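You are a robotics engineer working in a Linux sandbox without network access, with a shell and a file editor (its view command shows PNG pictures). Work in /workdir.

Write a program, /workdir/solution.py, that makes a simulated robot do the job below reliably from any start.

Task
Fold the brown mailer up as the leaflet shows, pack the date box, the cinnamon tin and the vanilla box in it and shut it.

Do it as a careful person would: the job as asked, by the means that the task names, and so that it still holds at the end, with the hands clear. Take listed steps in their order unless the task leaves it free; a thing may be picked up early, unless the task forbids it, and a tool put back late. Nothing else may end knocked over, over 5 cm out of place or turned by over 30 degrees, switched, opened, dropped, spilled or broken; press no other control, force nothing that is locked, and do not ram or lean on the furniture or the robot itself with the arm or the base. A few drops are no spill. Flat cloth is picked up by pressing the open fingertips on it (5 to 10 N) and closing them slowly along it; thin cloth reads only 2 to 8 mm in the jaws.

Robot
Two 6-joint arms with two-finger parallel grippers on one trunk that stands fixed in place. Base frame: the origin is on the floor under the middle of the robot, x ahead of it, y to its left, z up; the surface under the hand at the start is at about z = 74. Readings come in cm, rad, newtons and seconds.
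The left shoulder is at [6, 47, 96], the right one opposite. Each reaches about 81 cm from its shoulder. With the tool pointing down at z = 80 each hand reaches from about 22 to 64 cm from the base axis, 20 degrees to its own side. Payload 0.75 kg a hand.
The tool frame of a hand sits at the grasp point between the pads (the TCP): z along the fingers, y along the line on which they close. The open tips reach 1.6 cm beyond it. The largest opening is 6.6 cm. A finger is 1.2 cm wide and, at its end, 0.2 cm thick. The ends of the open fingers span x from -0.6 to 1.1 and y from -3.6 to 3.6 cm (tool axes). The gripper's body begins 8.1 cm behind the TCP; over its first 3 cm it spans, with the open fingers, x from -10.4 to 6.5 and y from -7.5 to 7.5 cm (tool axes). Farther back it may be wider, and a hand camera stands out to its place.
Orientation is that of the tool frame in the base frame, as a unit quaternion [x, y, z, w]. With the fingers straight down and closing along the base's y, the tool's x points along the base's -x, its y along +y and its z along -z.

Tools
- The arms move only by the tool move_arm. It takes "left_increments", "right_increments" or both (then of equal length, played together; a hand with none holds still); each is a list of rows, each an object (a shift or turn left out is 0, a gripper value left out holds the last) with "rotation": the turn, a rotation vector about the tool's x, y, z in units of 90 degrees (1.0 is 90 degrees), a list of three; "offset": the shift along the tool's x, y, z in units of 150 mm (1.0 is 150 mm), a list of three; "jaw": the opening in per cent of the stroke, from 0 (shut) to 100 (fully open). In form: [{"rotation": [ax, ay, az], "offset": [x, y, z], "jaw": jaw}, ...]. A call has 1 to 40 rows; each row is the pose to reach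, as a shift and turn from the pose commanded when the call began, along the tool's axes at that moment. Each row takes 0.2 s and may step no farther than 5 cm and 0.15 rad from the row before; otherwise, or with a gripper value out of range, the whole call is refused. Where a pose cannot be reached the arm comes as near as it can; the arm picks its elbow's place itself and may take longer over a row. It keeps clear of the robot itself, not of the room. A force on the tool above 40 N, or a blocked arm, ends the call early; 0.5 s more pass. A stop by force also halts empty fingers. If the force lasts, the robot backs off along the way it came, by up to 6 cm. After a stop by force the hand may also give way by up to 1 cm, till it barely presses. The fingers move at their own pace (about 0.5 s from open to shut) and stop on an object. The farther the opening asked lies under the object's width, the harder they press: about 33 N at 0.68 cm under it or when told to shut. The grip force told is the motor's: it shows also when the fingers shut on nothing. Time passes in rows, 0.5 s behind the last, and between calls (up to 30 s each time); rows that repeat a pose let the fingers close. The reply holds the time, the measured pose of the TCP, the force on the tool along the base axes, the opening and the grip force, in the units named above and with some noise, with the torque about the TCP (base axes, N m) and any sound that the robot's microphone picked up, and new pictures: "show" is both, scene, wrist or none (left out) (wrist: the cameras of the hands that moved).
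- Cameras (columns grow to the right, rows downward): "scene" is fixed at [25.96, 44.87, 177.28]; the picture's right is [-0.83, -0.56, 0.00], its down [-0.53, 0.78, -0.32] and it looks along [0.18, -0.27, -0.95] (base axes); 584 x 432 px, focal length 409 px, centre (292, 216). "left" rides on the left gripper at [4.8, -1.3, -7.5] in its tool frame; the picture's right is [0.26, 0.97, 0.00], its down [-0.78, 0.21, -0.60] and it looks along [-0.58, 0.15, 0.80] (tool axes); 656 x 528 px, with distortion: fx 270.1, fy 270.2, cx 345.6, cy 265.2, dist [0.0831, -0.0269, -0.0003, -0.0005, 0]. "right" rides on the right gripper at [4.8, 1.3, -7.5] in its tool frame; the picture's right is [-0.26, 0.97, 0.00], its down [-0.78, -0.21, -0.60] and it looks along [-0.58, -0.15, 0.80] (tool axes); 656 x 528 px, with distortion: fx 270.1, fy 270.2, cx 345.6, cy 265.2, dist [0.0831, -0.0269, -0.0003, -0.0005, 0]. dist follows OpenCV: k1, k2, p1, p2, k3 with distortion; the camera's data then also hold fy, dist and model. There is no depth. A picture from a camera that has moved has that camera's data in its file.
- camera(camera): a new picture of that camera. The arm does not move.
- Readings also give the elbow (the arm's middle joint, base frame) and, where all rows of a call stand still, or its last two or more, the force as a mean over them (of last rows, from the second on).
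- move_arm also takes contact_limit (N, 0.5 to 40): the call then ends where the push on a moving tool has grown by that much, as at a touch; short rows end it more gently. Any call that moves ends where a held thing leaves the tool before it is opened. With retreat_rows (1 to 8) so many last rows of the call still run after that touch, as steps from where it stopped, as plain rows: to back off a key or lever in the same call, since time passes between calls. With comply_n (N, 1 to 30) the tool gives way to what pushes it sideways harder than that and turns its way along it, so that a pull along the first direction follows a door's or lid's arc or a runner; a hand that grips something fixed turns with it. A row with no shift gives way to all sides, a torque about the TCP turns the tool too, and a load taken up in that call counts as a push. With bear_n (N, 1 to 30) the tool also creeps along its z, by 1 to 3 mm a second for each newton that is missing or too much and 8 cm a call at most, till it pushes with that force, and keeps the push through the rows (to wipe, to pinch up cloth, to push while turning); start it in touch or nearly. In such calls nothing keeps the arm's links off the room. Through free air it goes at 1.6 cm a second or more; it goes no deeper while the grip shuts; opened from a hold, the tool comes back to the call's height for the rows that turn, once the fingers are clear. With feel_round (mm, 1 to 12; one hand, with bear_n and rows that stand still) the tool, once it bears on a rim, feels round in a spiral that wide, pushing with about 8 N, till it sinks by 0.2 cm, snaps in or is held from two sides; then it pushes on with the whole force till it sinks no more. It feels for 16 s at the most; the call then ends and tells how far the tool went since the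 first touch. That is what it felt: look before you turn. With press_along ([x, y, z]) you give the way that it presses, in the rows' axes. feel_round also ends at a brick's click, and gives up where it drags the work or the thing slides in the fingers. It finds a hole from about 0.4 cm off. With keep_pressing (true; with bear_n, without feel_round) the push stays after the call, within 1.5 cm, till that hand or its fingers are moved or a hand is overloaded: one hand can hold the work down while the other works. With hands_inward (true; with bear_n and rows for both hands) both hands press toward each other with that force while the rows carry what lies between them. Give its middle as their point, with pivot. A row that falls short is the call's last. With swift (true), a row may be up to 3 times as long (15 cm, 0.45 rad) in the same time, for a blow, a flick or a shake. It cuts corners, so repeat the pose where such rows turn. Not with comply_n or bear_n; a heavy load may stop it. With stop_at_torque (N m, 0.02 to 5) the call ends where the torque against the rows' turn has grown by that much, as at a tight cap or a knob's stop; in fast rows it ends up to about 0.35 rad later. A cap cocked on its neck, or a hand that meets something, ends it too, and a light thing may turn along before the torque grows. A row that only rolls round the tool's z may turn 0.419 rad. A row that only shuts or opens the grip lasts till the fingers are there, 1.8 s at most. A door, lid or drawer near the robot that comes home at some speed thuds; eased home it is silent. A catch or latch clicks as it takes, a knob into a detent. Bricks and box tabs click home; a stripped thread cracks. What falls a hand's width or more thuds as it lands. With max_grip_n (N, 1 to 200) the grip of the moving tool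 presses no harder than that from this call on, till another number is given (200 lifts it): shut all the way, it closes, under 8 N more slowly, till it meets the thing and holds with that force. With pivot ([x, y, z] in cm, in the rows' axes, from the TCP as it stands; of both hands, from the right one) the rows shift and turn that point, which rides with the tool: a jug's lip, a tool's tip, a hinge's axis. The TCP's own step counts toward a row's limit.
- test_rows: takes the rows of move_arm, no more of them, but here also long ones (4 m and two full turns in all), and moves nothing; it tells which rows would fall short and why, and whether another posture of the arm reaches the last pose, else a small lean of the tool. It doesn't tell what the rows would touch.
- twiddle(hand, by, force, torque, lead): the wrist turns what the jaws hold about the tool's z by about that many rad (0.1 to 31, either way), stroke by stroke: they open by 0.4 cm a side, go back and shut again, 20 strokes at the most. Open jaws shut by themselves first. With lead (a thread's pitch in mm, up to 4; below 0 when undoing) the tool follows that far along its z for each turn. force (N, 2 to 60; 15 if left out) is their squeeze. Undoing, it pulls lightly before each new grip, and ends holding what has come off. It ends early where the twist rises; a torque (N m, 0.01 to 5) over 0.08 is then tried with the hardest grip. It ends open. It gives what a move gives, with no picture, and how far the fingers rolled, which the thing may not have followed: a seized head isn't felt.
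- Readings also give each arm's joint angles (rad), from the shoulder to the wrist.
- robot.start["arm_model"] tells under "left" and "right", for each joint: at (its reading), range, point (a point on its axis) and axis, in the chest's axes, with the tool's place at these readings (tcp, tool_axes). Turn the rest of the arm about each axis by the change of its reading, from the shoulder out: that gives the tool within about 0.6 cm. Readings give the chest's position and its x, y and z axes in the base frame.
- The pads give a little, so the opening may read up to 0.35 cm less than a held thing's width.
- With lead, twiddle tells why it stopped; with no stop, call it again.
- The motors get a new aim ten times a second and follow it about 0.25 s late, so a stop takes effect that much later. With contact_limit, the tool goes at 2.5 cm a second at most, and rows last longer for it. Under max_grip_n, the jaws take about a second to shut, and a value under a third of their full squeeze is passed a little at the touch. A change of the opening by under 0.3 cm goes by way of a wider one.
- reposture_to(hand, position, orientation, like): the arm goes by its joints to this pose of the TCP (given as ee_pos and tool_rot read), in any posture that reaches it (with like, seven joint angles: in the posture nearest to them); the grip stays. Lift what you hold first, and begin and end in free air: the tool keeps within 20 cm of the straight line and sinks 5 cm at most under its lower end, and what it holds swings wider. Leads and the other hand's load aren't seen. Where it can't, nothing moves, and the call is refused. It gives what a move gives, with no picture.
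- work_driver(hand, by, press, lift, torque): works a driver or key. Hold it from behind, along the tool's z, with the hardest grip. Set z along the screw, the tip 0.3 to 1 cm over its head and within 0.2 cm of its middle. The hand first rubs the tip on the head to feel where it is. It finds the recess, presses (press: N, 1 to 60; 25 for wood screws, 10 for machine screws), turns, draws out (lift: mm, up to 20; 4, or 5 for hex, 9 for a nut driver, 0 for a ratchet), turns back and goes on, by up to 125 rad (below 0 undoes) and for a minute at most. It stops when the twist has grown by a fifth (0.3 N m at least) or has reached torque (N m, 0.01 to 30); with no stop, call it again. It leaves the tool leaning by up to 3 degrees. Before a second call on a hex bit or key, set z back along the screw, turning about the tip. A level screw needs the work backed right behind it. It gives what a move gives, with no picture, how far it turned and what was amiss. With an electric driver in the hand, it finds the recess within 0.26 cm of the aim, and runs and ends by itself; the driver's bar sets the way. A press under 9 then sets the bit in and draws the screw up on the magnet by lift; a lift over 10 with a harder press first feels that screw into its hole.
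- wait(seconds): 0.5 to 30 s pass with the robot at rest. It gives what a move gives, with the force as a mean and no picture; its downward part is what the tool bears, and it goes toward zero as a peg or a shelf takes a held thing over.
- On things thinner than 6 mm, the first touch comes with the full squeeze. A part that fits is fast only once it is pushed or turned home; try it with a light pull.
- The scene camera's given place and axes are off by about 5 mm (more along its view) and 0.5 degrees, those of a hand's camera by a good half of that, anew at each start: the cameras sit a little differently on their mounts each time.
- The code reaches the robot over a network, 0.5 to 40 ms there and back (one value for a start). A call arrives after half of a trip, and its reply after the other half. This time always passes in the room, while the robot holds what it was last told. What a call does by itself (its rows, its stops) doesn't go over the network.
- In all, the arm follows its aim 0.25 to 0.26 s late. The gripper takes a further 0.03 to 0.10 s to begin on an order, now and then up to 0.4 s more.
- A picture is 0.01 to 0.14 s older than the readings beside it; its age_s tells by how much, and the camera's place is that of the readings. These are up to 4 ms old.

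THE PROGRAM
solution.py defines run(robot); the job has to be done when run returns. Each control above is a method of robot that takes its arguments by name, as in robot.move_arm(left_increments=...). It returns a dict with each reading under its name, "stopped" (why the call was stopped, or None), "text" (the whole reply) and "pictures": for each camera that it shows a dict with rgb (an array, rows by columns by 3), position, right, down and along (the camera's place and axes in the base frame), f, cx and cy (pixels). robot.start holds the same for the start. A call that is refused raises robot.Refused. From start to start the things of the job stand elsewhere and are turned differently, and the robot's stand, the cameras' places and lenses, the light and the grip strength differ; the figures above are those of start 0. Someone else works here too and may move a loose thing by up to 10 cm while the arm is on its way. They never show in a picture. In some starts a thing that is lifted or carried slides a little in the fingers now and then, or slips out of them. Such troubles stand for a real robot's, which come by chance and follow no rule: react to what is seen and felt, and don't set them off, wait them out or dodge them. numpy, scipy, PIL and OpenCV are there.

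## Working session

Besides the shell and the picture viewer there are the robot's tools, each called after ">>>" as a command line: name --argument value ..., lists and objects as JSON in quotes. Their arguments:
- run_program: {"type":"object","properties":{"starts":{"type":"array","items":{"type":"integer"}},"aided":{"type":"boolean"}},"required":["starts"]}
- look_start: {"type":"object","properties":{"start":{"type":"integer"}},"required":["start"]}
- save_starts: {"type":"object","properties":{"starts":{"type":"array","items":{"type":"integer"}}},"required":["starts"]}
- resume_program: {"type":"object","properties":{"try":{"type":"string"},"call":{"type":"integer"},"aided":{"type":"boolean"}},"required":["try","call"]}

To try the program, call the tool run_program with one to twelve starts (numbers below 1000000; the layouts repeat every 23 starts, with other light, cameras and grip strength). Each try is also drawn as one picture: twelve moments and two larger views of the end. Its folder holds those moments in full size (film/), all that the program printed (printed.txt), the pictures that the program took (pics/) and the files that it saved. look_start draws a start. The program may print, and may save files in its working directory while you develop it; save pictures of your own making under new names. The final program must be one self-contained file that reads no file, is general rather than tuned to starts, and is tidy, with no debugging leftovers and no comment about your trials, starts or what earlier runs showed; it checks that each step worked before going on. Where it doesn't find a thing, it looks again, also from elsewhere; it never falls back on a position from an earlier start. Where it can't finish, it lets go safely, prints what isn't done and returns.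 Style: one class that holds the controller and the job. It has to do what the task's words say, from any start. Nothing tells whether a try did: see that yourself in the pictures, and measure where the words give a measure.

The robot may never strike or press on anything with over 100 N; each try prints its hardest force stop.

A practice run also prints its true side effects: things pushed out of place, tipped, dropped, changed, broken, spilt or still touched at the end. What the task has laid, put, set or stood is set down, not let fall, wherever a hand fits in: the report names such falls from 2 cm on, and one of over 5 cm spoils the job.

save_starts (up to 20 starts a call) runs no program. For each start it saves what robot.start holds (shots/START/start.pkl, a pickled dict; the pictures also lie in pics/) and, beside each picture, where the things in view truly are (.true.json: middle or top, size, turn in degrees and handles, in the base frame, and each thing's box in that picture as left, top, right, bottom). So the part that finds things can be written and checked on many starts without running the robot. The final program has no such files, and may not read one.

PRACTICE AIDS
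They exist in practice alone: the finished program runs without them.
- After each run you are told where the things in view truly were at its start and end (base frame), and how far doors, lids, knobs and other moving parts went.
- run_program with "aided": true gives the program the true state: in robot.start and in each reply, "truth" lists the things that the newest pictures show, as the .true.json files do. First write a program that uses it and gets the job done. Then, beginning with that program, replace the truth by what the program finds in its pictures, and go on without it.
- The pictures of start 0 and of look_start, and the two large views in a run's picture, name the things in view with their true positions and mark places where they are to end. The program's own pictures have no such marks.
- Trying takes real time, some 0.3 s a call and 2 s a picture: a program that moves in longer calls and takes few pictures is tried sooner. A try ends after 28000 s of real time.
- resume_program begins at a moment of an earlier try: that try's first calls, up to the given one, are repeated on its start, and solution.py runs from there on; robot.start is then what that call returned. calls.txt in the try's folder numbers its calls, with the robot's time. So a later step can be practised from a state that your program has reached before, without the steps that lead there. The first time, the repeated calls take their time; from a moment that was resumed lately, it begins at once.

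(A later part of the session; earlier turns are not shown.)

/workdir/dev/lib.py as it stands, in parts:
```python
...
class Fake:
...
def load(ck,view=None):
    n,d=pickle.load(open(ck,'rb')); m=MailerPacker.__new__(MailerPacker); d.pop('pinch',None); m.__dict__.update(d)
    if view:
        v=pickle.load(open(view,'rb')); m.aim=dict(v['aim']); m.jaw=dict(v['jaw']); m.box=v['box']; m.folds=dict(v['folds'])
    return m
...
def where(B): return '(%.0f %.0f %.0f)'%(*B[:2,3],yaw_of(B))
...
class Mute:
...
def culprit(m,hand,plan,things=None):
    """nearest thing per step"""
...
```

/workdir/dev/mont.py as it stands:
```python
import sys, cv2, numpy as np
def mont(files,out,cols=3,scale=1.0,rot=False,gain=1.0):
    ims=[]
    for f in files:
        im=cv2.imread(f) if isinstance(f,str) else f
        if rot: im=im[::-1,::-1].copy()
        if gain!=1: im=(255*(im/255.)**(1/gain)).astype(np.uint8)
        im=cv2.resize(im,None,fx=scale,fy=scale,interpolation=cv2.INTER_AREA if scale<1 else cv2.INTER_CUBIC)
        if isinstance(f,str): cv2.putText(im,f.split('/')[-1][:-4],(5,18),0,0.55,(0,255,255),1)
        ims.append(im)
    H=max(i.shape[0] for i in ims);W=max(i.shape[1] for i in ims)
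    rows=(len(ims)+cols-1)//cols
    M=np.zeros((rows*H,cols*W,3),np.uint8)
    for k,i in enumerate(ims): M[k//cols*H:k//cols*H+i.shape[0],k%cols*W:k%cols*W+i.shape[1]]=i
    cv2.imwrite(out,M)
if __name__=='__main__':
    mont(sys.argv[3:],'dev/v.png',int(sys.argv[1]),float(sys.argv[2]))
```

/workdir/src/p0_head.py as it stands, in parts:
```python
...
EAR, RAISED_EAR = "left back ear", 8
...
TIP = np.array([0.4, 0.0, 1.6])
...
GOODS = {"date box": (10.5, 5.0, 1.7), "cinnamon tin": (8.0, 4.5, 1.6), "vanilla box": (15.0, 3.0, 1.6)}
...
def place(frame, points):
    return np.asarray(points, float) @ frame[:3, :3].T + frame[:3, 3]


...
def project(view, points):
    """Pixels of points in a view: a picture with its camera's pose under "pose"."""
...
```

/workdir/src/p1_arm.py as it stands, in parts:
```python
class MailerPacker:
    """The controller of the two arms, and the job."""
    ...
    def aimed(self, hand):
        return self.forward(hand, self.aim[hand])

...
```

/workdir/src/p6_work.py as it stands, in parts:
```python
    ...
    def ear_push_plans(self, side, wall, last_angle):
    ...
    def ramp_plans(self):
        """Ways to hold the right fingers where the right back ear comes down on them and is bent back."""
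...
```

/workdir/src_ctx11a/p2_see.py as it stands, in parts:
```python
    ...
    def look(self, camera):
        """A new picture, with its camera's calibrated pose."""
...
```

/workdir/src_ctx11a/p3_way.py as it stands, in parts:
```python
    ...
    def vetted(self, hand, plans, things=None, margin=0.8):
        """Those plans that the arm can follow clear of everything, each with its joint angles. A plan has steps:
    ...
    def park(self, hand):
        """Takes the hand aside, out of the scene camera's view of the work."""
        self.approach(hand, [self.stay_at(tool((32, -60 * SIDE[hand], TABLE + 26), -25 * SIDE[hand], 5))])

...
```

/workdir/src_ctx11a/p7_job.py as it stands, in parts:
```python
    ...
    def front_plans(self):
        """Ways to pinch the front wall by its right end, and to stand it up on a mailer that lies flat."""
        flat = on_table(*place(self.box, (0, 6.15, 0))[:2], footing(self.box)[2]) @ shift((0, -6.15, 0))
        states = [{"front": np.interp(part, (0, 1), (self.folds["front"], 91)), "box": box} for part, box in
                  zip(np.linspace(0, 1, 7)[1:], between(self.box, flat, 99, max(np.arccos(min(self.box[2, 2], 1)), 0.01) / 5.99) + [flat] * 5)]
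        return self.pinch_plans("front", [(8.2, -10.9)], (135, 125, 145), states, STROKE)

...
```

```bash
cd /workdir/dev; cat show.py; cat sl.py; cat pg.py; python3 - <<'E'
import pickle,numpy as np,cv2
ims=[]
for r,n in (('061_start5',132),('061_start5',134),('061_start21',165),('061_start3',139),('061_start7',142),('061_start1',134)):
    v=pickle.load(open(f'../runs/{r}/v{n:03d}.pkl','rb'))
    im=v['view']['rgb'][40:330,130:480]
    im=cv2.resize(im,None,fx=1.7,fy=1.7,interpolation=cv2.INTER_CUBIC); cv2.putText(im,f'{r} {n}',(5,20),0,0.6,(255,0,0),2); ims.append(im)
    T=v['truth']; print(r,n,{k[13:]:t.get('now') for k,t in T.items() if k in v['new'] and 'now' in t}, T['brown mailer']['centre'] if 'brown mailer' in v['new'] else None)
cv2.imwrite('v.png',np.vstack([np.hstack(ims[:3]),np.hstack(ims[3:])])[...,::-1])
E
```

```text
# show.py RUN calls... [crop l t r b] [scale]
import sys,pickle,numpy as np,cv2
def show(run,calls,crop=None,k=1,cols=3,out='/workdir/dev/v.png',gain=1.0):
    ims=[]
    for c in calls:
        d=pickle.load(open(f'{run}/v{c:03d}.pkl','rb')); im=d['view']['rgb']
        if crop: im=im[crop[1]:crop[3],crop[0]:crop[2]]
        im=cv2.resize(np.clip(im*gain,0,255).astype(np.uint8),None,fx=k,fy=k,interpolation=cv2.INTER_CUBIC).copy()
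        cv2.putText(im,str(c),(4,16),0,0.55,(255,255,0),2); ims.append(im)
    H=max(i.shape[0] for i in ims); W=max(i.shape[1] for i in ims)
    ims=[np.pad(i,((0,H-i.shape[0]),(0,W-i.shape[1]),(0,0))) for i in ims]
    while len(ims)%cols and len(ims)>cols: ims.append(ims[0]*0)
    cv2.imwrite(out,np.vstack([np.hstack(ims[i:i+cols]) for i in range(0,len(ims),cols)])[...,::-1])
if __name__=='__main__':
    a=sys.argv
    show(a[1],[int(x) for x in a[2].split(',')],eval(a[3]) if len(a)>3 else None,float(a[4]) if len(a)>4 else 1,int(a[5]) if len(a)>5 else 3)
# sl.py RUN from to [hand] [ck]
from lib import *
run=sys.argv[1]; a,b=int(sys.argv[2]),int(sys.argv[3]); hand=sys.argv[4] if len(sys.argv)>4 and sys.argv[4]!='-' else None
vs=sorted(glob.glob(run+'/v*.pkl')); v=pickle.load(open([x for x in vs if int(x[-7:-4])>=a][0] if len(sys.argv)<6 else run+'/v%03d.pkl'%int(sys.argv[5]),'rb'))
m=load(sorted(glob.glob(run+'/ck_*.pkl'))[-1]); B=np.linalg.inv(on_table(*footing(v['box'])))
np.set_printoptions(precision=1)
for n,h,sent,q,w,way,push,aim,wd in pickle.load(open(run+'/log.pkl','rb')):
    if a<=n<=b and hand in (None,h):
        T=B@m.forward(h,q+m.zero[h]); A=B@m.forward(h,aim+m.zero[h])
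        print(n,h[0],'tip',place(T,TIP),'err',place(T,TIP)-place(A,TIP),'F',(B[:3,:3]@w[:3]).round(),'push',(B[:3,:3]@push).round(),'w',wd,'rot',np.degrees(Rotation.from_matrix(T[:3,:3]@A[:3,:3].T).as_rotvec()).round())
from lib import *
g=dict(globals()); exec(open('harness.py').read().split('class Spy')[0],g); NAMES,MID=g['NAMES'],g['MID']
def true_state(d):
    T={('floor' if n=='brown mailer' else NAMES.get(n[13:])):d['truth'][n] for n in d['new'] if n.startswith('brown mailer')}; T.pop(None,None)
    folds=dict(d['folds'],**{n:t['now'] for n,t in T.items() if 'now' in t}); F=panel_frames(folds)
    def known(n): return n in ('floor',None) or (n in T and known(PANELS[n][0]))
    ns=list(T); W=np.array([1 if known(n) else 0.05 for n in ns])[:,None]
    P=np.array([place(F[n],(*MID[n],0.15)) for n in ns]); Q=np.array([T[n]['centre'] for n in ns])+(0,0,0.04)
    B0=np.linalg.inv(d['fix'])@d['box']
    x=least_squares(lambda x:np.r_[(W*(place(B0@nudge(x),P)-Q)).ravel(),0.01*x[:3],0.1*x[3:]],np.zeros(6)).x
    return d['fix']@B0@nudge(x),folds,T
if __name__=='__main__':
  for run in sys.argv[1:]:
    m=load(sorted(glob.glob(run+'/ck_*.pkl'))[-1])
    for f in sorted(glob.glob(run+'/v*.pkl')):
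        d=pickle.load(open(f,'rb'))
        if d['held'].get('left')!='left back ear' or d['view']['camera']!='scene': continue
        B,folds,T=true_state(d); H=m.forward('left',d['aim']['left']); W=B@panel_frames(folds)['back']
        y=W[:3,:3].T@H[:3,1]; y*=np.sign(y[2]); ear=np.degrees(np.arctan2(y[0],y[2])); tw=np.degrees(np.arcsin(y[1]))
        E=B@panel_frames({**folds,'left back ear':ear})['left back ear']; L=np.linalg.inv(E)@H
        m.box=B; m.folds={**folds,'left back ear':ear}
        c=m.clearance('left',d['aim']['left'],0,NOTHING,m.card_points({'left wing':0},['left wing']))
        print(run[-7:],f[-7:-4],d['tag'][:6],'tip',place(L,TIP).round(1),'skew %.0f'%-np.degrees(np.arctan2(L[1,2],L[0,2])),'ear hand %.0f true %s twist %.0f'%(ear,T.get('left back ear',{}).get('now'),tw),'back %.0f wing %.0f'%(folds['back'],folds['left wing']),'tilt',np.degrees(B[2,:2]).round())
061_start5 132 {'back wall': 92.9, 'lid': 1.1, 'left back ear': -12.6, 'left lid wing': 0.9, 'left outer wall': 0.3, 'tuck flap': 0.0, 'right back ear': -42.0, 'left wall top': 0.7, 'left inner wall': 0.0, 'left front ear': 1.3, 'front wall': 0.6} [37.1, 26.6, 74.2]
061_start5 134 {'back wall': 20.0, 'lid': 0.3, 'left back ear': 5.1, 'left lid wing': 0.9, 'left outer wall': 6.8, 'tuck flap': 0.0, 'right back ear': 2.8, 'left wall top': 0.7, 'left inner wall': 0.0, 'left front ear': 1.2, 'front wall': 0.6} [38.4, 24.6, 74.9]
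061_start21 165 {'left front ear': 1.0, 'left outer wall': 9.0, 'front wall': 0.6, 'left wall top': 0.6, 'left inner wall': 0.1, 'left back ear': 6.1, 'back wall': 17.7, 'left lid wing': 1.0, 'tuck flap': 0.0, 'lid': 0.2, 'right back ear': 2.3} [38.3, 25.2, 74.8]
061_start3 139 {'back wall': 73.7, 'right back ear': -12.1, 'lid': 0.4, 'left back ear': 32.1, 'front wall': 0.8, 'left lid wing': 2.3, 'left wall top': 0.5, 'left outer wall': 2.9, 'left inner wall': 0.0, 'tuck flap': 0.0, 'left front ear': 1.3} [39.5, 22.4, 79.0]
061_start7 142 {'right back ear': 3.2, 'back wall': 19.2, 'lid': 0.1, 'front wall': 0.6, 'left back ear': 5.5, 'left lid wing': 3.9, 'left outer wall': 7.5, 'left wall top': 1.0, 'left inner wall': 0.1, 'tuck flap': -0.0, 'left front ear': 1.1} [37.4, 27.8, 75.0]
061_start1 134 {'front wall': 0.6, 'back wall': 20.3, 'right back ear': 2.9, 'left front ear': 1.1, 'left outer wall': 7.4, 'left back ear': 5.0, 'left wall top': 0.8, 'left lid wing': 8.0, 'left inner wall': 0.0, 'lid': 0.1, 'tuck flap': 0.0} [38.8, 20.0, 74.9]
```

View /workdir/dev/v.png

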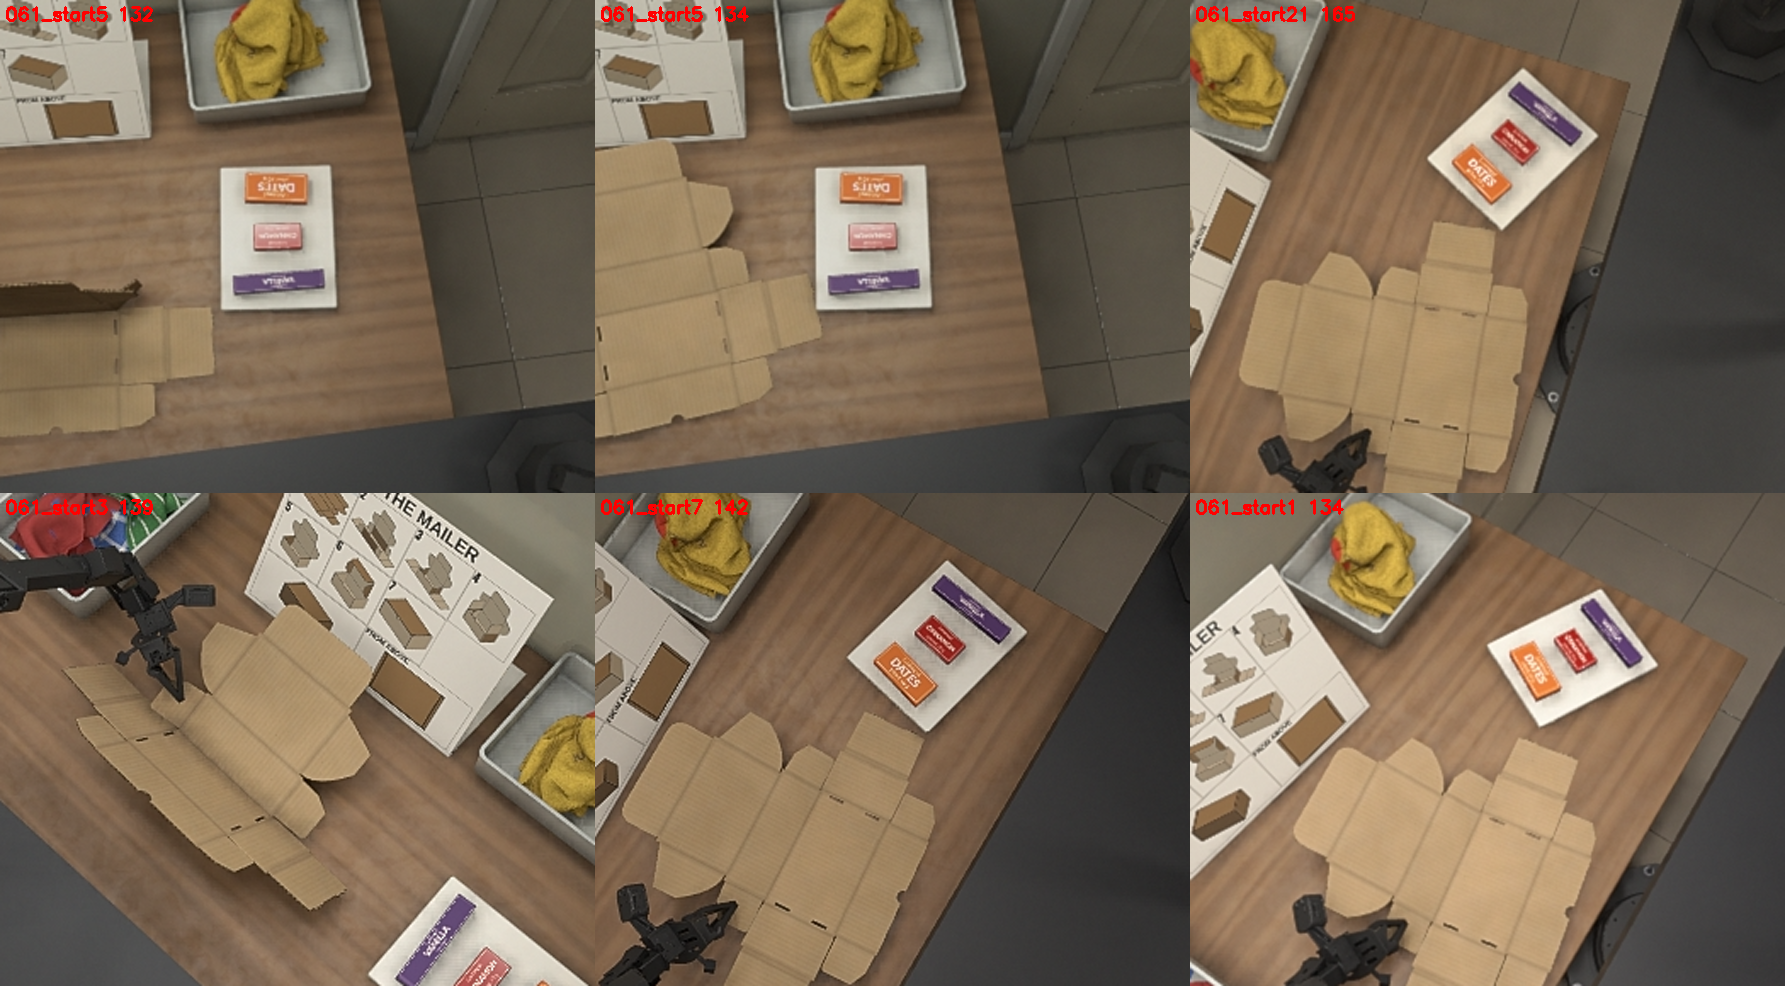

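```bash
cd /workdir/dev; export OMP_NUM_THREADS=1; python3 pg.py ../runs/061_start5 ../runs/061_start3 ../runs/061_start21 ../runs/061_start1 2>&1 | cut -c1-170; python3 sl.py ../runs/061_start5 130 134; python3 sl.py ../runs/061_start3 135 139; python3 sl.py ../runs/061_start21 160 165
```

```text
_start5 101 crease tip [-11.3  11.2   0. ] skew 33 ear hand -3 true -3.1 twist -2 back 87 wing 0 tilt [-0. -0.]
_start5 116 crease tip [-11.3  11.1   0. ] skew 37 ear hand -4 true -4.8 twist 0 back 93 wing 1 tilt [ 4. -0.]
_start5 132 rock_b tip [-12.4  10.2   0.1] skew 25 ear hand -12 true -12.6 twist -0 back 93 wing 1 tilt [0. 0.]
_start5 134 rock_b tip [-12.3  10.3  -1. ] skew 27 ear hand 24 true 5.1 twist -10 back 20 wing 1 tilt [-4.  0.]
_start5 153 crease tip [-11.4   9.4   0. ] skew 26 ear hand -9 true -9.7 twist -0 back 87 wing 1 tilt [-2.  3.]
_start5 169 crease tip [-11.3   9.3   0.1] skew 30 ear hand -4 true -4.7 twist 0 back 90 wing 1 tilt [ 4. -0.]
_start5 185 rock_b tip [-12.1  10.    0.1] skew 25 ear hand -15 true -15.0 twist -0 back 89 wing 1 tilt [-0.  0.]
_start5 187 rock_b tip [-12.2  10.    0. ] skew 25 ear hand -23 true -23.1 twist -0 back 91 wing 1 tilt [0. 0.]
_start5 189 rock_b tip [-12.2  10.    0. ] skew 25 ear hand -29 true -28.9 twist -0 back 91 wing 1 tilt [ 0. -0.]
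_start5 191 rock_b tip [-12.1  10.1  -1. ] skew 24 ear hand 26 true 6.9 twist -10 back 17 wing 1 tilt [-4.  0.]
_start5 210 crease tip [-12.3   9.5   0.1] skew 27 ear hand -10 true -10.0 twist -0 back 86 wing 1 tilt [-1.  4.]
_start5 226 crease tip [-12.3   9.3   0.1] skew 38 ear hand 6 true 5.4 twist 0 back 92 wing 1 tilt [11.  0.]
_start5 242 rock_b tip [-12.3  10.1   0.1] skew 25 ear hand -5 true -5.2 twist -0 back 85 wing 1 tilt [ 0. -0.]
_start5 244 rock_b tip [-12.3  10.2   0. ] skew 25 ear hand -14 true -14.5 twist 0 back 86 wing 1 tilt [-0. -0.]
_start5 246 rock_b tip [-12.3  10.1   0.1] skew 25 ear hand -24 true -24.1 twist 1 back 87 wing 1 tilt [ 0. -0.]
_start5 248 rock_b tip [-12.3  10.2   0. ] skew 25 ear hand -34 true -33.6 twist 1 back 87 wing 1 tilt [-0. -0.]
_start5 266 rock_b tip [-12.1  10.1   0. ] skew 25 ear hand -13 true -13.3 twist 0 back 86 wing 1 tilt [0. 0.]
_start5 268 rock_b tip [-12.1  10.1   0.1] skew 25 ear hand -23 true -22.4 twist 1 back 87 wing 1 tilt [-0.  0.]
_start5 270 rock_b tip [-12.   10.1   0.1] skew 25 ear hand -31 true -30.8 twist 1 back 87 wing 1 tilt [-0.  0.]
_start5 272 rock_b tip [-12.1  10.1   0. ] skew 25 ear hand -37 true -37.1 twist 0 back 88 wing 1 tilt [ 0. -0.]
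_start5 290 rock_b tip [-11.8   9.9   0.1] skew 25 ear hand -11 true -11.1 twist 0 back 87 wing 1 tilt [ 0. -0.]
_start5 292 rock_b tip [-11.9   9.9   0.2] skew 26 ear hand 32 true 30.5 twist -1 back 69 wing 1 tilt [  0. -43.]
_start3 107 crease tip [-11.2  11.   -0. ] skew 33 ear hand 2 true 1.4 twist -1 back 88 wing 0 tilt [-0.  0.]
_start3 121 crease tip [-11.1  10.9  -0. ] skew 36 ear hand -5 true -4.8 twist 0 back 92 wing 2 tilt [ 3. -0.]
_start3 137 rock_b tip [-12.2  10.   -0. ] skew 25 ear hand -7 true -7.0 twist 0 back 94 wing 2 tilt [0. 0.]
_start3 139 rock_b tip [-12.1  10.1   0.2] skew 28 ear hand 33 true 32.1 twist -1 back 74 wing 2 tilt [  2. -41.]
start21 131 crease tip [-11.4  11.    0.1] skew 34 ear hand -10 true -9.7 twist -1 back 88 wing 0 tilt [ 0. -0.]
start21 145 crease tip [-11.3  11.    0.1] skew 38 ear hand -5 true -5.3 twist 0 back 91 wing 1 tilt [ 4. -0.]
start21 161 rock_b tip [-12.3  10.1   0.1] skew 25 ear hand -11 true -11.2 twist -0 back 91 wing 1 tilt [ 0. -0.]
start21 163 rock_b tip [-12.3  10.1   0.1] skew 25 ear hand -16 true -16.3 twist 0 back 91 wing 1 tilt [0. 0.]
start21 165 rock_b tip [-12.2  10.2  -1. ] skew 27 ear hand 23 true 6.1 twist -10 back 18 wing 1 tilt [-4.  0.]
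start21 184 crease tip [-12.7   9.3   0.2] skew 27 ear hand -14 true -13.2 twist -0 back 84 wing 1 tilt [-0.  5.]
start21 200 crease tip [-12.8   9.1   0.1] skew 40 ear hand 6 true 6.1 twist 0 back 92 wing 1 tilt [12.  0.]
start21 216 rock_b tip [-12.2  10.    0.2] skew 25 ear hand -5 true -4.4 twist 0 back 91 wing 1 tilt [-0. -0.]
start21 218 rock_b tip [-12.2  10.1   0.1] skew 26 ear hand 32 true 30.3 twist -1 back 69 wing 1 tilt [  0. -40.]
_start1 101 crease tip [-11.6  11.    0.1] skew 33 ear hand -4 true -4.4 twist -2 back 86 wing 0 tilt [0. 1.]
_start1 116 crease tip [-11.4  10.9   0.1] skew 38 ear hand -5 true -4.8 twist -0 back 92 wing 8 tilt [ 4. -0.]
_start1 132 rock_b tip [-12.   10.1   0.2] skew 25 ear hand -17 true -16.5 twist -0 back 93 wing 8 tilt [ 0. -0.]
_start1 134 rock_b tip [-12.   10.3  -1. ] skew 28 ear hand 23 true 5.0 twist -11 back 20 wing 8 tilt [-4. -0.]
130 l tip [-12.3   6.4   4.3] err [-0.2 -0.  -0. ] F [-0.  1.  2.] push [0. 0. 0.] w 4.99 rot [-0.  0. -0.]
131 l tip [-12.2   6.4   4.3] err [-0.1 -0.  -0. ] F [-1.  1.  1.] push [0. 0. 0.] w 0.18 rot [ 0.  0. -0.]
133 l tip [-12.    9.1   3.2] err [-0.  -0.2  0.2] F [-2. -1.  2.] push [0. 0. 0.] w 1.07 rot [-0. -1. -0.]
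135 l tip [-12.2   6.2   4.2] err [-0.   0.  -0.1] F [-0.  1.  2.] push [0. 0. 0.] w 4.97 rot [0. 0. 0.]
136 l tip [-12.2   6.1   4.1] err [-0.   0.  -0.2] F [-2.  1.  2.] push [0. 0. 0.] w 0.2 rot [0. 0. 0.]
138 l tip [-12.    9.3   3.1] err [-0.   0.1  0.3] F [ 1. -2.  2.] push [0. 0. 0.] w 0.21 rot [-0. -0.  0.]
160 l tip [-12.3   6.3   4.1] err [-0.1 -0.1 -0.2] F [ 0. -2.  2.] push [0. 0. 0.] w 0.19 rot [0. 0. 0.]
162 l tip [-12.1   6.4   4.2] err [-0.2  0.1  0.1] F [ 0. -2.  4.] push [0. 0. 0.] w 0.19 rot [1. 0. 0.]
164 l tip [-11.7   7.6   2.7] err [ 0.  -0.1  0.3] F [-2.  2.  4.] push [0. 0. 0.] w 1.03 rot [-0. -1.  0.]
```

```bash
cd /workdir/dev; export OMP_NUM_THREADS=1
cat > t1.py <<'E'
from lib import *
m=load('../runs/061_start0/ck_f103.pkl'); m.__class__=Walk; m.robot=Mute()
print(where(m.box),m.folds['back'],m.folds[EAR]); print({n:where(g) for n,g in m.goods.items()})
for p in itertools.islice(m.ramp_plans(),0,18,2): print(culprit(m,'right',p)[:200])
m=load('../runs/061_start0/ck_f179.pkl'); m.__class__=Walk; m.robot=Mute()
print(where(m.box),m.folds['back'],m.folds[EAR],np.degrees(m.box[2,:2]))
for p in m.front_plans(): print(culprit(m,'right',p,m.clutter)[:200])
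print('start3')
m=load('../runs/061_start3/ck_f158.pkl'); print(where(m.box),m.folds['back'],m.folds[EAR])
E
python3 t1.py; python3 sl.py ../runs/061_start3 150 160; python3 sl.py ../runs/061_start5 308 316
```

```text
(41 32 -104) 90 -2.0410385226570606
{'date box': '(37 -4 15)', 'cinnamon tin': '(40 -13 18)', 'vanilla box': '(42 -20 21)'}
lee -0.00 things -0.5 | none -1.3 | none -1.3 | none -1.3 | none -1.3 | none -1.3 | none -1.3 | none -1.3 | none -1.3 | none -1.3 | none -1.3 | none -1.3 | none -1.3
lee -0.48 things 0.8 | none -1.3 | none -1.3 | none -1.3 | none -1.3 | none -1.3 | none -1.3 | none -1.3 | none -1.3 | none -1.3 | none -1.3 | none -1.3 | none -1.3
lee -0.13 things -1.1 | none -1.3 | none -1.3 | none -1.3 | none -1.3 | none -1.3 | none -1.3 | none -1.3 | none -1.3 | none -1.3 | none -1.3 | none -1.3 | none -1.3
lee -0.01 things 0.7 | none 0.0 | none 0.0 | none 0.0 | none 0.0 | none 0.0 | none 0.0 | none 0.0 | none 0.0 | none 0.0 | none 0.0 | none 0.0 | none 0.0
lee -0.81 things 1.8 | none -0.0 | none -0.0 | none -0.0 | Rwing -0.1 | Rwing -0.5 | none -0.0 | none -0.0 | none -0.0 | none -0.0 | none -0.0 | none -0.0 | none -0.0
lee -0.16 things 0.2 | things -0.1 | Rwing -0.2 | things -0.1 | things -0.1 | things -0.1 | things -0.1 | things -0.1 | things -0.1 | things -0.1 | things -0.1 | things -0.1 | things -0.1
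lee -0.01 things -1.0 | none -2.3 | none -2.3 | none -2.3 | none -2.3 | none -2.3 | none -2.3 | none -2.3 | none -2.3 | none -2.3 | none -2.3 | none -2.3 | none -2.3
lee 0.00 things 0.3 | none -2.3 | none -2.3 | none -2.3 | none -2.3 | none -2.3 | none -2.3 | none -2.3 | none -2.3 | none -2.3 | none -2.3 | none -2.3 | none -2.3
lee -0.13 things -1.7 | none -2.3 | none -2.3 | none -2.3 | none -2.3 | none -2.3 | none -2.3 | none -2.3 | none -2.3 | none -2.3 | none -2.3 | none -2.3 | none -2.3
(38 31 -104) 77.14459958179889 36.08305146036177 [  3.28 -43.22]
lee -0.25 none 6.5 | none 5.0 | none 3.4 | none 3.5 | none 3.3 | none 3.0 | none 2.5 | none 1.9 | none 1.1 | none 0.7
lee -0.15 none 6.5 | none 5.1 | Rfront ear 3.4 | Rfront ear 3.4 | Rfront ear 3.3 | Rfront ear 3.1 | Rfront ear 2.9 | none 2.4 | none 1.7 | none 1.2
lee -0.18 none 7.0 | Router 5.2 | Router 3.1 | Router 3.0 | Router 3.0 | Router 3.0 | none 3.1 | none 2.5 | none 2.4 | none 1.7
lee -0.17 none 6.9 | Router 4.9 | Router 3.0 | Router 2.7 | Router 2.8 | Router 3.1 | Router 3.1 | Router 3.2 | none 2.8 | none 2.1
lee -0.47 none 5.3 | Rinner 3.4 | Rinner 1.8 | Rinner 1.8 | Rinner 1.8 | none 1.6 | none 1.1 | none 0.4 | none -0.3 | none -0.0
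lee 0.03 none 5.5 | none 4.2 | Rfront ear 1.8 | Rfront ear 1.8 | Rfront ear 1.8 | Rfront ear 1.8 | none 1.7 | none 1.0 | none 0.3 | none 0.3
start3
(38 22 -92) 74.50211622842977 5.529772357318284
151 r tip [ 8.  -5.9  5.4] err [-0.2  0.1  0.5] F [ 2. -2.  4.] push [0. 0. 0.] w 0.23 rot [1. 1. 0.]
153 r tip [ 7.9 -5.9  5.3] err [-0.3  0.1  0.4] F [ 4. -1. 16.] push [  0.   0. -12.] w 0.21 rot [1. 1. 1.]
155 l tip [-37.2  -7.9  25.9] err [ 0.  -0.2 -0.1] F [-0.  1. -0.] push [0. 0. 0.] w 0.0 rot [-0.  0. -0.]
159 l tip [-19.   11.2   7. ] err [0. 0. 0.] F [1. 1. 0.] push [0. 0. 0.] w 0.0 rot [0. 0. 0.]
160 l tip [-24.3  11.7  12.2] err [-0.1  0.3  0.5] F [-0.  1. -2.] push [0. 0. 0.] w 0.0 rot [ 1.  0. -0.]
309 l tip [-32.2  -8.6  25.9] err [-0.1 -0.1 -0.1] F [-1.  2.  0.] push [0. 0. 0.] w 0.0 rot [-0.  0. -0.]
312 l tip [-5.9  5.6  4.7] err [-0.1  0.  -0.2] F [-2.  2. -0.] push [ 1.  2. -1.] w 0.0 rot [-0. -0.  0.]
314 l tip [-12.3   4.8   5.2] err [ 0.1  0.1 -0. ] F [ 1. -2.  1.] push [0. 0. 0.] w 0.0 rot [0. 0. 0.]
315 l tip [-17.7   4.2   9.5] err [-0.  -0.1 -0.2] F [ 0.  0. -2.] push [0. 0. 0.] w 0.0 rot [-0.  0. -0.]
```

```bash
cd /workdir/dev; export OMP_NUM_THREADS=1; sed -n 150,162p ../runs/061_start3/calls.txt | cut -c1-250; cat > t1.py <<'E'
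from lib import *
m=load('../runs/061_start3/ck_f158.pkl'); m.__class__=Walk; m.robot=Mute()
print(m.reply['text'][:900] if 'text' in m.reply else m.reply)
v=pickle.load(open('../runs/061_start3/v157.pkl','rb')) if os.path.exists('../runs/061_start3/v157.pkl') else None
print(m.aim['left'],place(np.linalg.inv(m.box)@m.aimed('left'),TIP))
m.park('left')
p=next(m.vetted('left',m.ear_push_plans('left','back',149),margin=-1))
print(p['chain']); print(culprit(m,'left',p)); print([place(np.linalg.inv(m.box)@f,TIP) for f in p['path']][:4])
E
python3 t1.py; ls ../runs/061_start3/film | head -20
```

```text
150 224.8 s reposture_to
151 228.0 s move_arm
152 228.0 s camera
153 231.5 s move_arm
154 231.5 s camera
155 233.3 s move_arm
156 234.7 s reposture_to
157 236.0 s reposture_to
158 237.6 s move_arm
159 238.5 s move_arm
160 240.3 s move_arm
161 242.1 s reposture_to
162 242.2 s camera
clock: 237.6
left_ee_pos: [49.99, 42.19, 81.83]
left_tool_rot: [-0.572, 0.713, -0.288, -0.286]
left_wrist_force: [0.1, -1.4, 2.7]
left_wrist_torque: [0.4, -0.03, -0.03]
left_width: 0.0
left_gripper_force: 0.0
left_joint angles: [-0.215, 0.707, 0.0, 1.581, 0.82, 1.302, 0.723]
left_elbow: [29.48, 52.31, 115.01]
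right_ee_pos: [31.22, 13.84, 80.79]
right_tool_rot: [-0.621, 0.681, 0.278, 0.271]
right_wrist_force: [-0.6, -2.7, 2.2]
right_wrist_torque: [0.25, -0.16, 0.07]
right_width: 0.21
right_gripper_force: 32.6
right_joint angles: [1.082, 0.888, 0.0, 1.227, 0.871, 0.424, -1.098]
right_elbow: [18.86, -23.23, 110.41]
left joints allow a turn about the tool's z of: [3.665, -2.269]
chest position: [-0.01, 0.02, 95.99]
chest axes: [[1.0, -0.0001, 0.0001], [0.0001, 1.0, 0.0001], [-0.0001, -0.0001, 1.0]]
stops so far: 1, the hardest at 48 N
stopped in row 6 (left hand): the force on the tool passe
[-0.21  0.71  1.58  0.81  1.31  0.77] [-18.78  11.46   7.03]
[[-0.21  0.74  1.56  0.79  1.38  0.76]
 [-0.14  0.78  1.62  0.85  1.27  0.72]
 [-0.14  0.74  1.69  0.86  1.25  0.7 ]
 [-0.15  0.66  1.84  0.92  1.17  0.67]
 [-0.15  0.59  1.97  1.01  1.09  0.64]
 [-0.14  0.54  2.09  1.11  1.02  0.62]
 [-0.1   0.5   2.18  1.23  0.95  0.59]
 [-0.06  0.46  2.25  1.37  0.88  0.56]
 [ 0.    0.45  2.3   1.53  0.82  0.52]
 [ 0.07  0.44  2.33  1.69  0.76  0.49]
 [ 0.13  0.45  2.34  1.86  0.72  0.45]]
lee 0.41 Lwing 4.7 | Lwing 1.4 | Lwing 0.8 | Lwing 1.0 | Lwing 1.9 | Lwing 2.8 | Linner 2.5 | Lwing 2.1 | Lwing 1.6 | Lwing 1.2 | Lwing 1.0
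[array([-18.61,  10.09,   6.66]), array([-14.84,   9.43,   3.44]), array([-14.7 ,   7.99,   3.84]), array([-14.56,   6.22,   4.33])]
00_0s.png
01_42s.png
02_92s.png
03_141s.png
04_232s.png
05_341s.png
06_392s.png
07_437s.png
08_507s.png
09_543s.png
10_595s.png
11_611s.png
```

```bash
cd /workdir/dev; python3 - <<'E'
import cv2,numpy as np,pickle
a=cv2.imread('../runs/061_start3/film/04_232s.png'); print(a.shape)
v=pickle.load(open('../runs/061_start3/v154.pkl','rb')); b=v['view']['rgb'][...,::-1]
v2=pickle.load(open('../runs/061_start3/v162.pkl','rb')); c=v2['view']['rgb'][...,::-1]
for w in (v,v2): print({k[13:]:t.get('now') for k,t in w['truth'].items() if k in w['new'] and 'now' in t})
b=cv2.resize(b,None,fx=1.5,fy=1.5); a=cv2.resize(a,(int(a.shape[1]*b.shape[0]/a.shape[0]),b.shape[0]))
cv2.imwrite('v.png',np.hstack([a,b]))
E
```

```text
(400, 640, 3)
{'back wall': 74.4, 'right back ear': -18.1, 'lid': 0.2, 'right lid wing': 0.7, 'right outer wall': 0.5, 'right wall top': 0.1, 'right inner wall': 0.0, 'front wall': 89.5, 'left outer wall': 0.5, 'right front ear': 1.0, 'left front ear': 1.2}
{'back wall': 75.4, 'right back ear': -18.4, 'lid': 0.2, 'right lid wing': 0.7, 'right outer wall': 0.4, 'right wall top': 0.1, 'right inner wall': 0.0, 'front wall': 89.1, 'left outer wall': 0.3, 'right front ear': 1.0, 'left front ear': 1.2}
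```

View /workdir/dev/v.png

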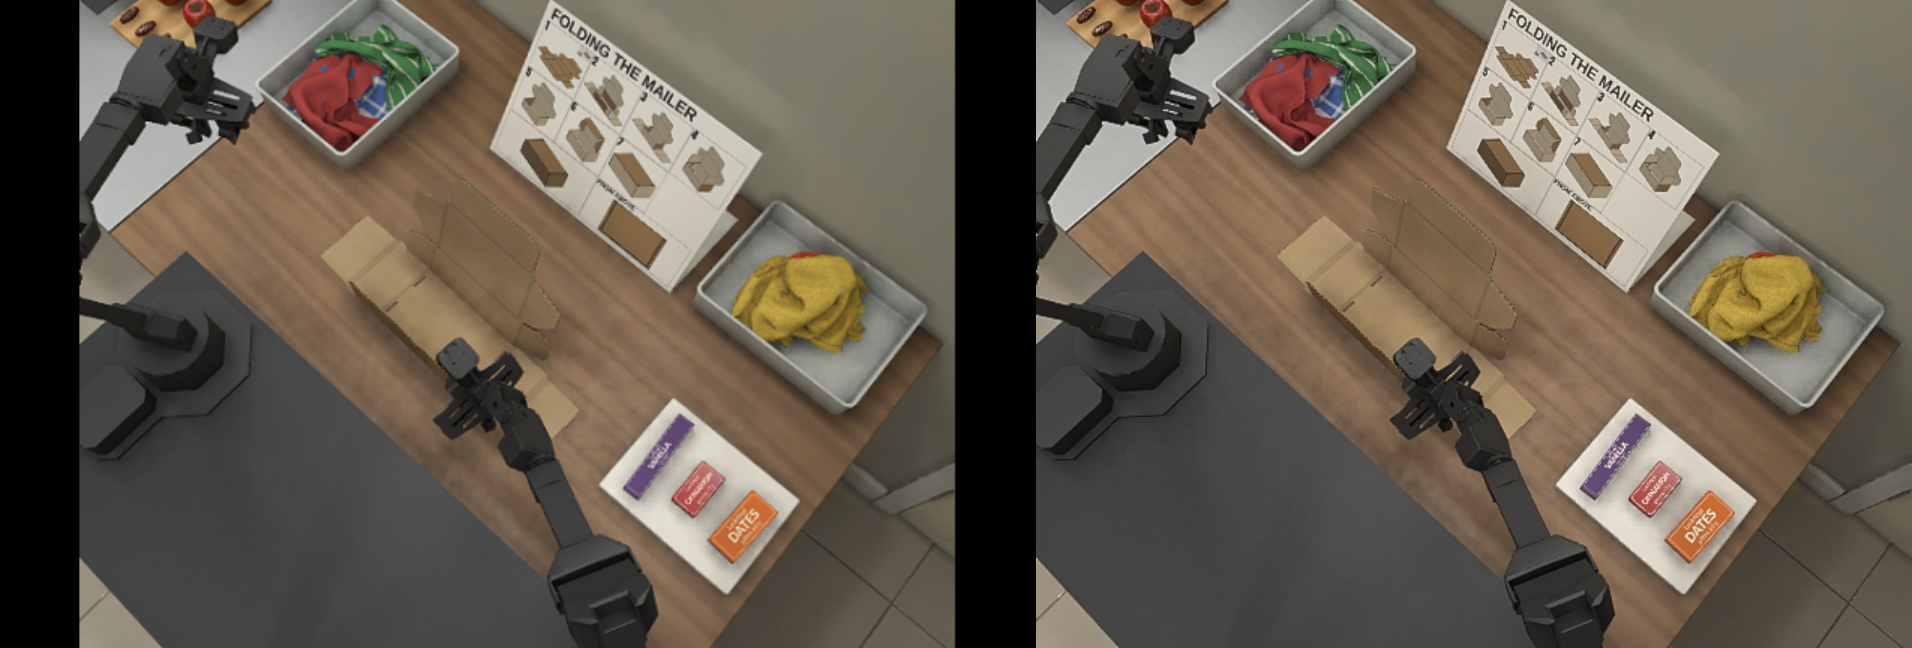

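```bash
cd /workdir/dev; export OMP_NUM_THREADS=1; cat > t1.py <<'E'
from lib import *
m=load('../runs/061_start3/ck_f158.pkl'); m.__class__=Walk; m.robot=Mute()
H=m.aimed('left')
for n,p in (('tip',TIP),('cam',(6.5,0,-7)),('cam2',(6.5,0,-10)),('railL',(0,7.5,-10)),('railR',(0,-7.5,-10)),('block',(-10.4,0,-9)),('block2',(-10.4,0,-14.5)),('wrist',(0,0,-20))): print(n,place(H,p),place(np.linalg.inv(m.box)@H,p))
import collections
names=collections.Counter()
for i in range(23):
    f=Fake(i); o=''
    for n,t in f.truth.items():
        if not n.startswith('brown') and n not in GOODS and n!='goods board':
            names[n]+=1
            if 'basket' in n or 'leaflet' in n or 'tray' in n or 'card' in n: o+=' | %s %s %s %s %s'%(n,t.get('centre'),t.get('size'),t.get('yaw'),t.get('foot_top_z'))
    print(i,o)
print(names)
E
python3 t1.py
```

```text
tip [49.76 40.66 81.03] [-18.78  11.46   7.03]
cam [49.63 42.98 91.32] [-21.09  11.22  17.32]
cam2 [49.88 45.19 93.33] [-23.31  11.38  19.33]
railL [43.41 50.65 88.16] [-28.48   4.68  14.16]
railR [58.2  48.28 88.89] [-26.75  19.56  14.89]
block [52.2  55.58 80.16] [-33.78  13.24   6.16]
block2 [52.67 59.62 83.86] [-37.85  13.53   9.86]
wrist [51.66 56.83 95.24] [-35.01  12.65  21.24]
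0 
1 
2 
3 
4 
5 
6 
7 
8 
9 
10 
11 
12 
13 
14 
15 
16 
17 
18 
19 
20 
21 
22 
Counter()
```

```bash
cd /workdir/dev; export OMP_NUM_THREADS=1; grep -ho "linen basket middle[^;]*\|[a-z ]*tray[^;]*\|[a-z ]*leaflet[^;]*" -r ../runs/*/*.txt 2>/dev/null | sort | uniq | head; cat > t1.py <<'E'
from lib import *
ims=[]
for i in range(23):
    f=Fake(i); m=MailerPacker(f); v=m.look('scene')
    x,y=np.meshgrid(np.arange(95,10,-0.5),np.arange(90,-70,-0.5),indexing='ij')
    px=project(v,np.stack([x,y,np.full_like(x,80.0)],-1)).astype(np.float32)
    im=cv2.remap(v['rgb'],px[...,0],px[...,1],cv2.INTER_LINEAR)
    for X in (50,60,70): cv2.line(im,(0,int((95-X)*2)),(320,int((95-X)*2)),(0,255,255),1)
    for Y in (50,0,-50): cv2.line(im,(int((90-Y)*2),0),(int((90-Y)*2),170),(0,255,255),1)
    cv2.putText(im,str(i),(4,160),0,0.6,(255,255,0),2); ims.append(im)
ims+=[ims[0]*0]*2
cv2.imwrite('v.png',np.vstack([np.hstack(ims[k:k+5]) for k in range(0,25,5)])[...,::-1])
E
python3 t1.py; python3 - <<'E'
import pickle,glob
seen={}
for f in glob.glob('/workdir/runs/0[56]*/v*.pkl')[::3]:
    try: d=pickle.load(open(f,'rb'))
    except Exception: continue
    for n,t in d['truth'].items():
        if not n.startswith('brown') and 'box' not in n and 'tin' not in n and 'board' not in n: seen[(n,f.split('/')[3].split('_')[1])]=t
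for k,t in sorted(seen.items()):
    if 'napkin' not in k[0] and 'towel' not in k[0]: print(k,{a:b for a,b in t.items() if a in('centre','size','yaw','foot_top_z')})
E
```

```text
('cored apple', 'start0') {'centre': [57.2, 109.7, 77.8], 'size': [5.8, 5.5, 5.2], 'yaw': 160.0, 'foot_top_z': [75.2, 80.4]}
('cored apple', 'start1') {'centre': [62.2, 99.7, 77.8], 'size': [5.8, 5.5, 5.2], 'yaw': 160.0, 'foot_top_z': [75.2, 80.4]}
('cored apple', 'start21') {'centre': [62.2, 104.7, 77.8], 'size': [5.8, 5.5, 5.2], 'yaw': 160.0, 'foot_top_z': [75.2, 80.4]}
('cored apple', 'start3') {'centre': [52.2, 99.7, 77.8], 'size': [5.8, 5.5, 5.2], 'yaw': 160.0, 'foot_top_z': [75.2, 80.4]}
('cored apple', 'start5') {'centre': [57.2, 104.7, 77.8], 'size': [5.8, 5.5, 5.2], 'yaw': 160.0, 'foot_top_z': [75.2, 80.4]}
('green dish cloth', 'start0') {'centre': [73.9, 77.7, 77.2]}
('green dish cloth', 'start1') {'centre': [78.9, 67.7, 77.2]}
('green dish cloth', 'start13') {'centre': [78.9, 57.7, 77.2]}
('green dish cloth', 'start2') {'centre': [78.9, 67.7, 77.2]}
('green dish cloth', 'start21') {'centre': [78.9, 72.8, 77.2]}
('green dish cloth', 'start3') {'centre': [68.9, 67.7, 77.2]}
('green dish cloth', 'start5') {'centre': [73.9, 72.7, 77.2]}
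('green dish cloth', 'start7') {'centre': [73.9, 77.7, 77.2]}
('linen basket', 'start0') {'centre': [67.7, 77.3, 77.2], 'size': [30.0, 22.4, 6.5], 'yaw': 0.0, 'foot_top_z': [74.0, 80.5]}
('linen basket', 'start1') {'centre': [72.7, 67.3, 77.2], 'size': [30.0, 22.4, 6.5], 'yaw': 0.0, 'foot_top_z': [74.0, 80.5]}
('linen basket', 'start13') {'centre': [72.7, 57.3, 77.2], 'size': [30.0, 22.4, 6.5], 'yaw': 0.0, 'foot_top_z': [74.0, 80.5]}
('linen basket', 'start2') {'centre': [72.7, 67.3, 77.2], 'size': [30.0, 22.4, 6.5], 'yaw': 0.0, 'foot_top_z': [74.0, 80.5]}
('linen basket', 'start21') {'centre': [72.7, 72.3, 77.2], 'size': [30.0, 22.4, 6.5], 'yaw': 0.0, 'foot_top_z': [74.0, 80.5]}
('linen basket', 'start3') {'centre': [62.7, 67.3, 77.2], 'size': [30.0, 22.4, 6.5], 'yaw': 0.0, 'foot_top_z': [74.0, 80.5]}
('linen basket', 'start5') {'centre': [67.7, 72.3, 77.2], 'size': [30.0, 22.4, 6.5], 'yaw': 0.0, 'foot_top_z': [74.0, 80.5]}
('linen basket', 'start7') {'centre': [67.7, 77.3, 77.2], 'size': [30.0, 22.4, 6.5], 'yaw': 0.0, 'foot_top_z': [74.0, 80.5]}
('linen basket', 'start9') {'centre': [72.7, 77.3, 77.2], 'size': [30.0, 22.4, 6.5], 'yaw': 0.0, 'foot_top_z': [74.0, 80.5]}
('mailer leaflet', 'start0') {'centre': [83.1, 33.1, 87.3], 'size': [42.0, 19.3, 26.5], 'yaw': -92.0, 'foot_top_z': [74.0, 100.5]}
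('mailer leaflet', 'start2') {'centre': [89.1, 24.8, 87.3], 'size': [42.0, 19.3, 26.5], 'yaw': -88.0, 'foot_top_z': [74.0, 100.5]}
('mailer leaflet', 'start21') {'centre': [87.7, 24.1, 87.3], 'size': [42.0, 19.3, 26.5], 'yaw': -90.0, 'foot_top_z': [74.0, 100.5]}
('mailer leaflet', 'start9') {'centre': [88.7, 35.0, 87.3], 'size': [42.0, 19.3, 26.5], 'yaw': -93.0, 'foot_top_z': [74.0, 100.5]}
('pitted date', 'start3') {'centre': [43.9, 106.8, 75.9], 'size': [4.4, 1.8, 1.5], 'yaw': -5.0, 'foot_top_z': [75.2, 76.7]}
('shirt basket', 'start0') {'centre': [84.9, -10.0, 77.2], 'size': [30.0, 22.4, 6.5], 'yaw': -90.0, 'foot_top_z': [74.0, 80.5]}
('shirt basket', 'start1') {'centre': [89.9, -20.0, 77.2], 'size': [30.0, 22.4, 6.5], 'yaw': -90.0, 'foot_top_z': [74.0, 80.5]}
('shirt basket', 'start13') {'centre': [89.9, -30.0, 77.2], 'size': [30.0, 22.4, 6.5], 'yaw': -90.0, 'foot_top_z': [74.0, 80.5]}
('shirt basket', 'start16') {'centre': [89.9, -10.0, 77.2], 'size': [30.0, 22.4, 6.5], 'yaw': -90.0, 'foot_top_z': [74.0, 80.5]}
('shirt basket', 'start2') {'centre': [89.9, -20.0, 77.2], 'size': [30.0, 22.4, 6.5], 'yaw': -90.0, 'foot_top_z': [74.0, 80.5]}
('shirt basket', 'start3') {'centre': [79.9, -20.0, 77.2], 'size': [30.0, 22.4, 6.5], 'yaw': -90.0, 'foot_top_z': [74.0, 80.5]}
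('shirt basket', 'start5') {'centre': [84.9, -15.0, 77.2], 'size': [30.0, 22.4, 6.5], 'yaw': -90.0, 'foot_top_z': [74.0, 80.5]}
('shirt basket', 'start7') {'centre': [84.9, -10.0, 77.2], 'size': [30.0, 22.4, 6.5], 'yaw': -90.0, 'foot_top_z': [74.0, 80.5]}
('yellow t-shirt', 'start0') {'centre': [85.8, -9.0, 77.9]}
('yellow t-shirt', 'start1') {'centre': [90.8, -19.0, 77.9]}
('yellow t-shirt', 'start13') {'centre': [90.8, -29.0, 77.9]}
('yellow t-shirt', 'start16') {'centre': [90.8, -9.0, 77.9]}
('yellow t-shirt', 'start2') {'centre': [90.8, -19.0, 77.9]}
('yellow t-shirt', 'start21') {'centre': [90.8, -14.0, 77.9]}
('yellow t-shirt', 'start3') {'centre': [80.8, -19.0, 77.9]}
('yellow t-shirt', 'start5') {'centre': [85.8, -14.0, 77.9]}
('yellow t-shirt', 'start7') {'centre': [85.8, -9.0, 77.9]}
('yellow t-shirt', 'start9') {'centre': [90.8, -9.0, 77.9]}
```

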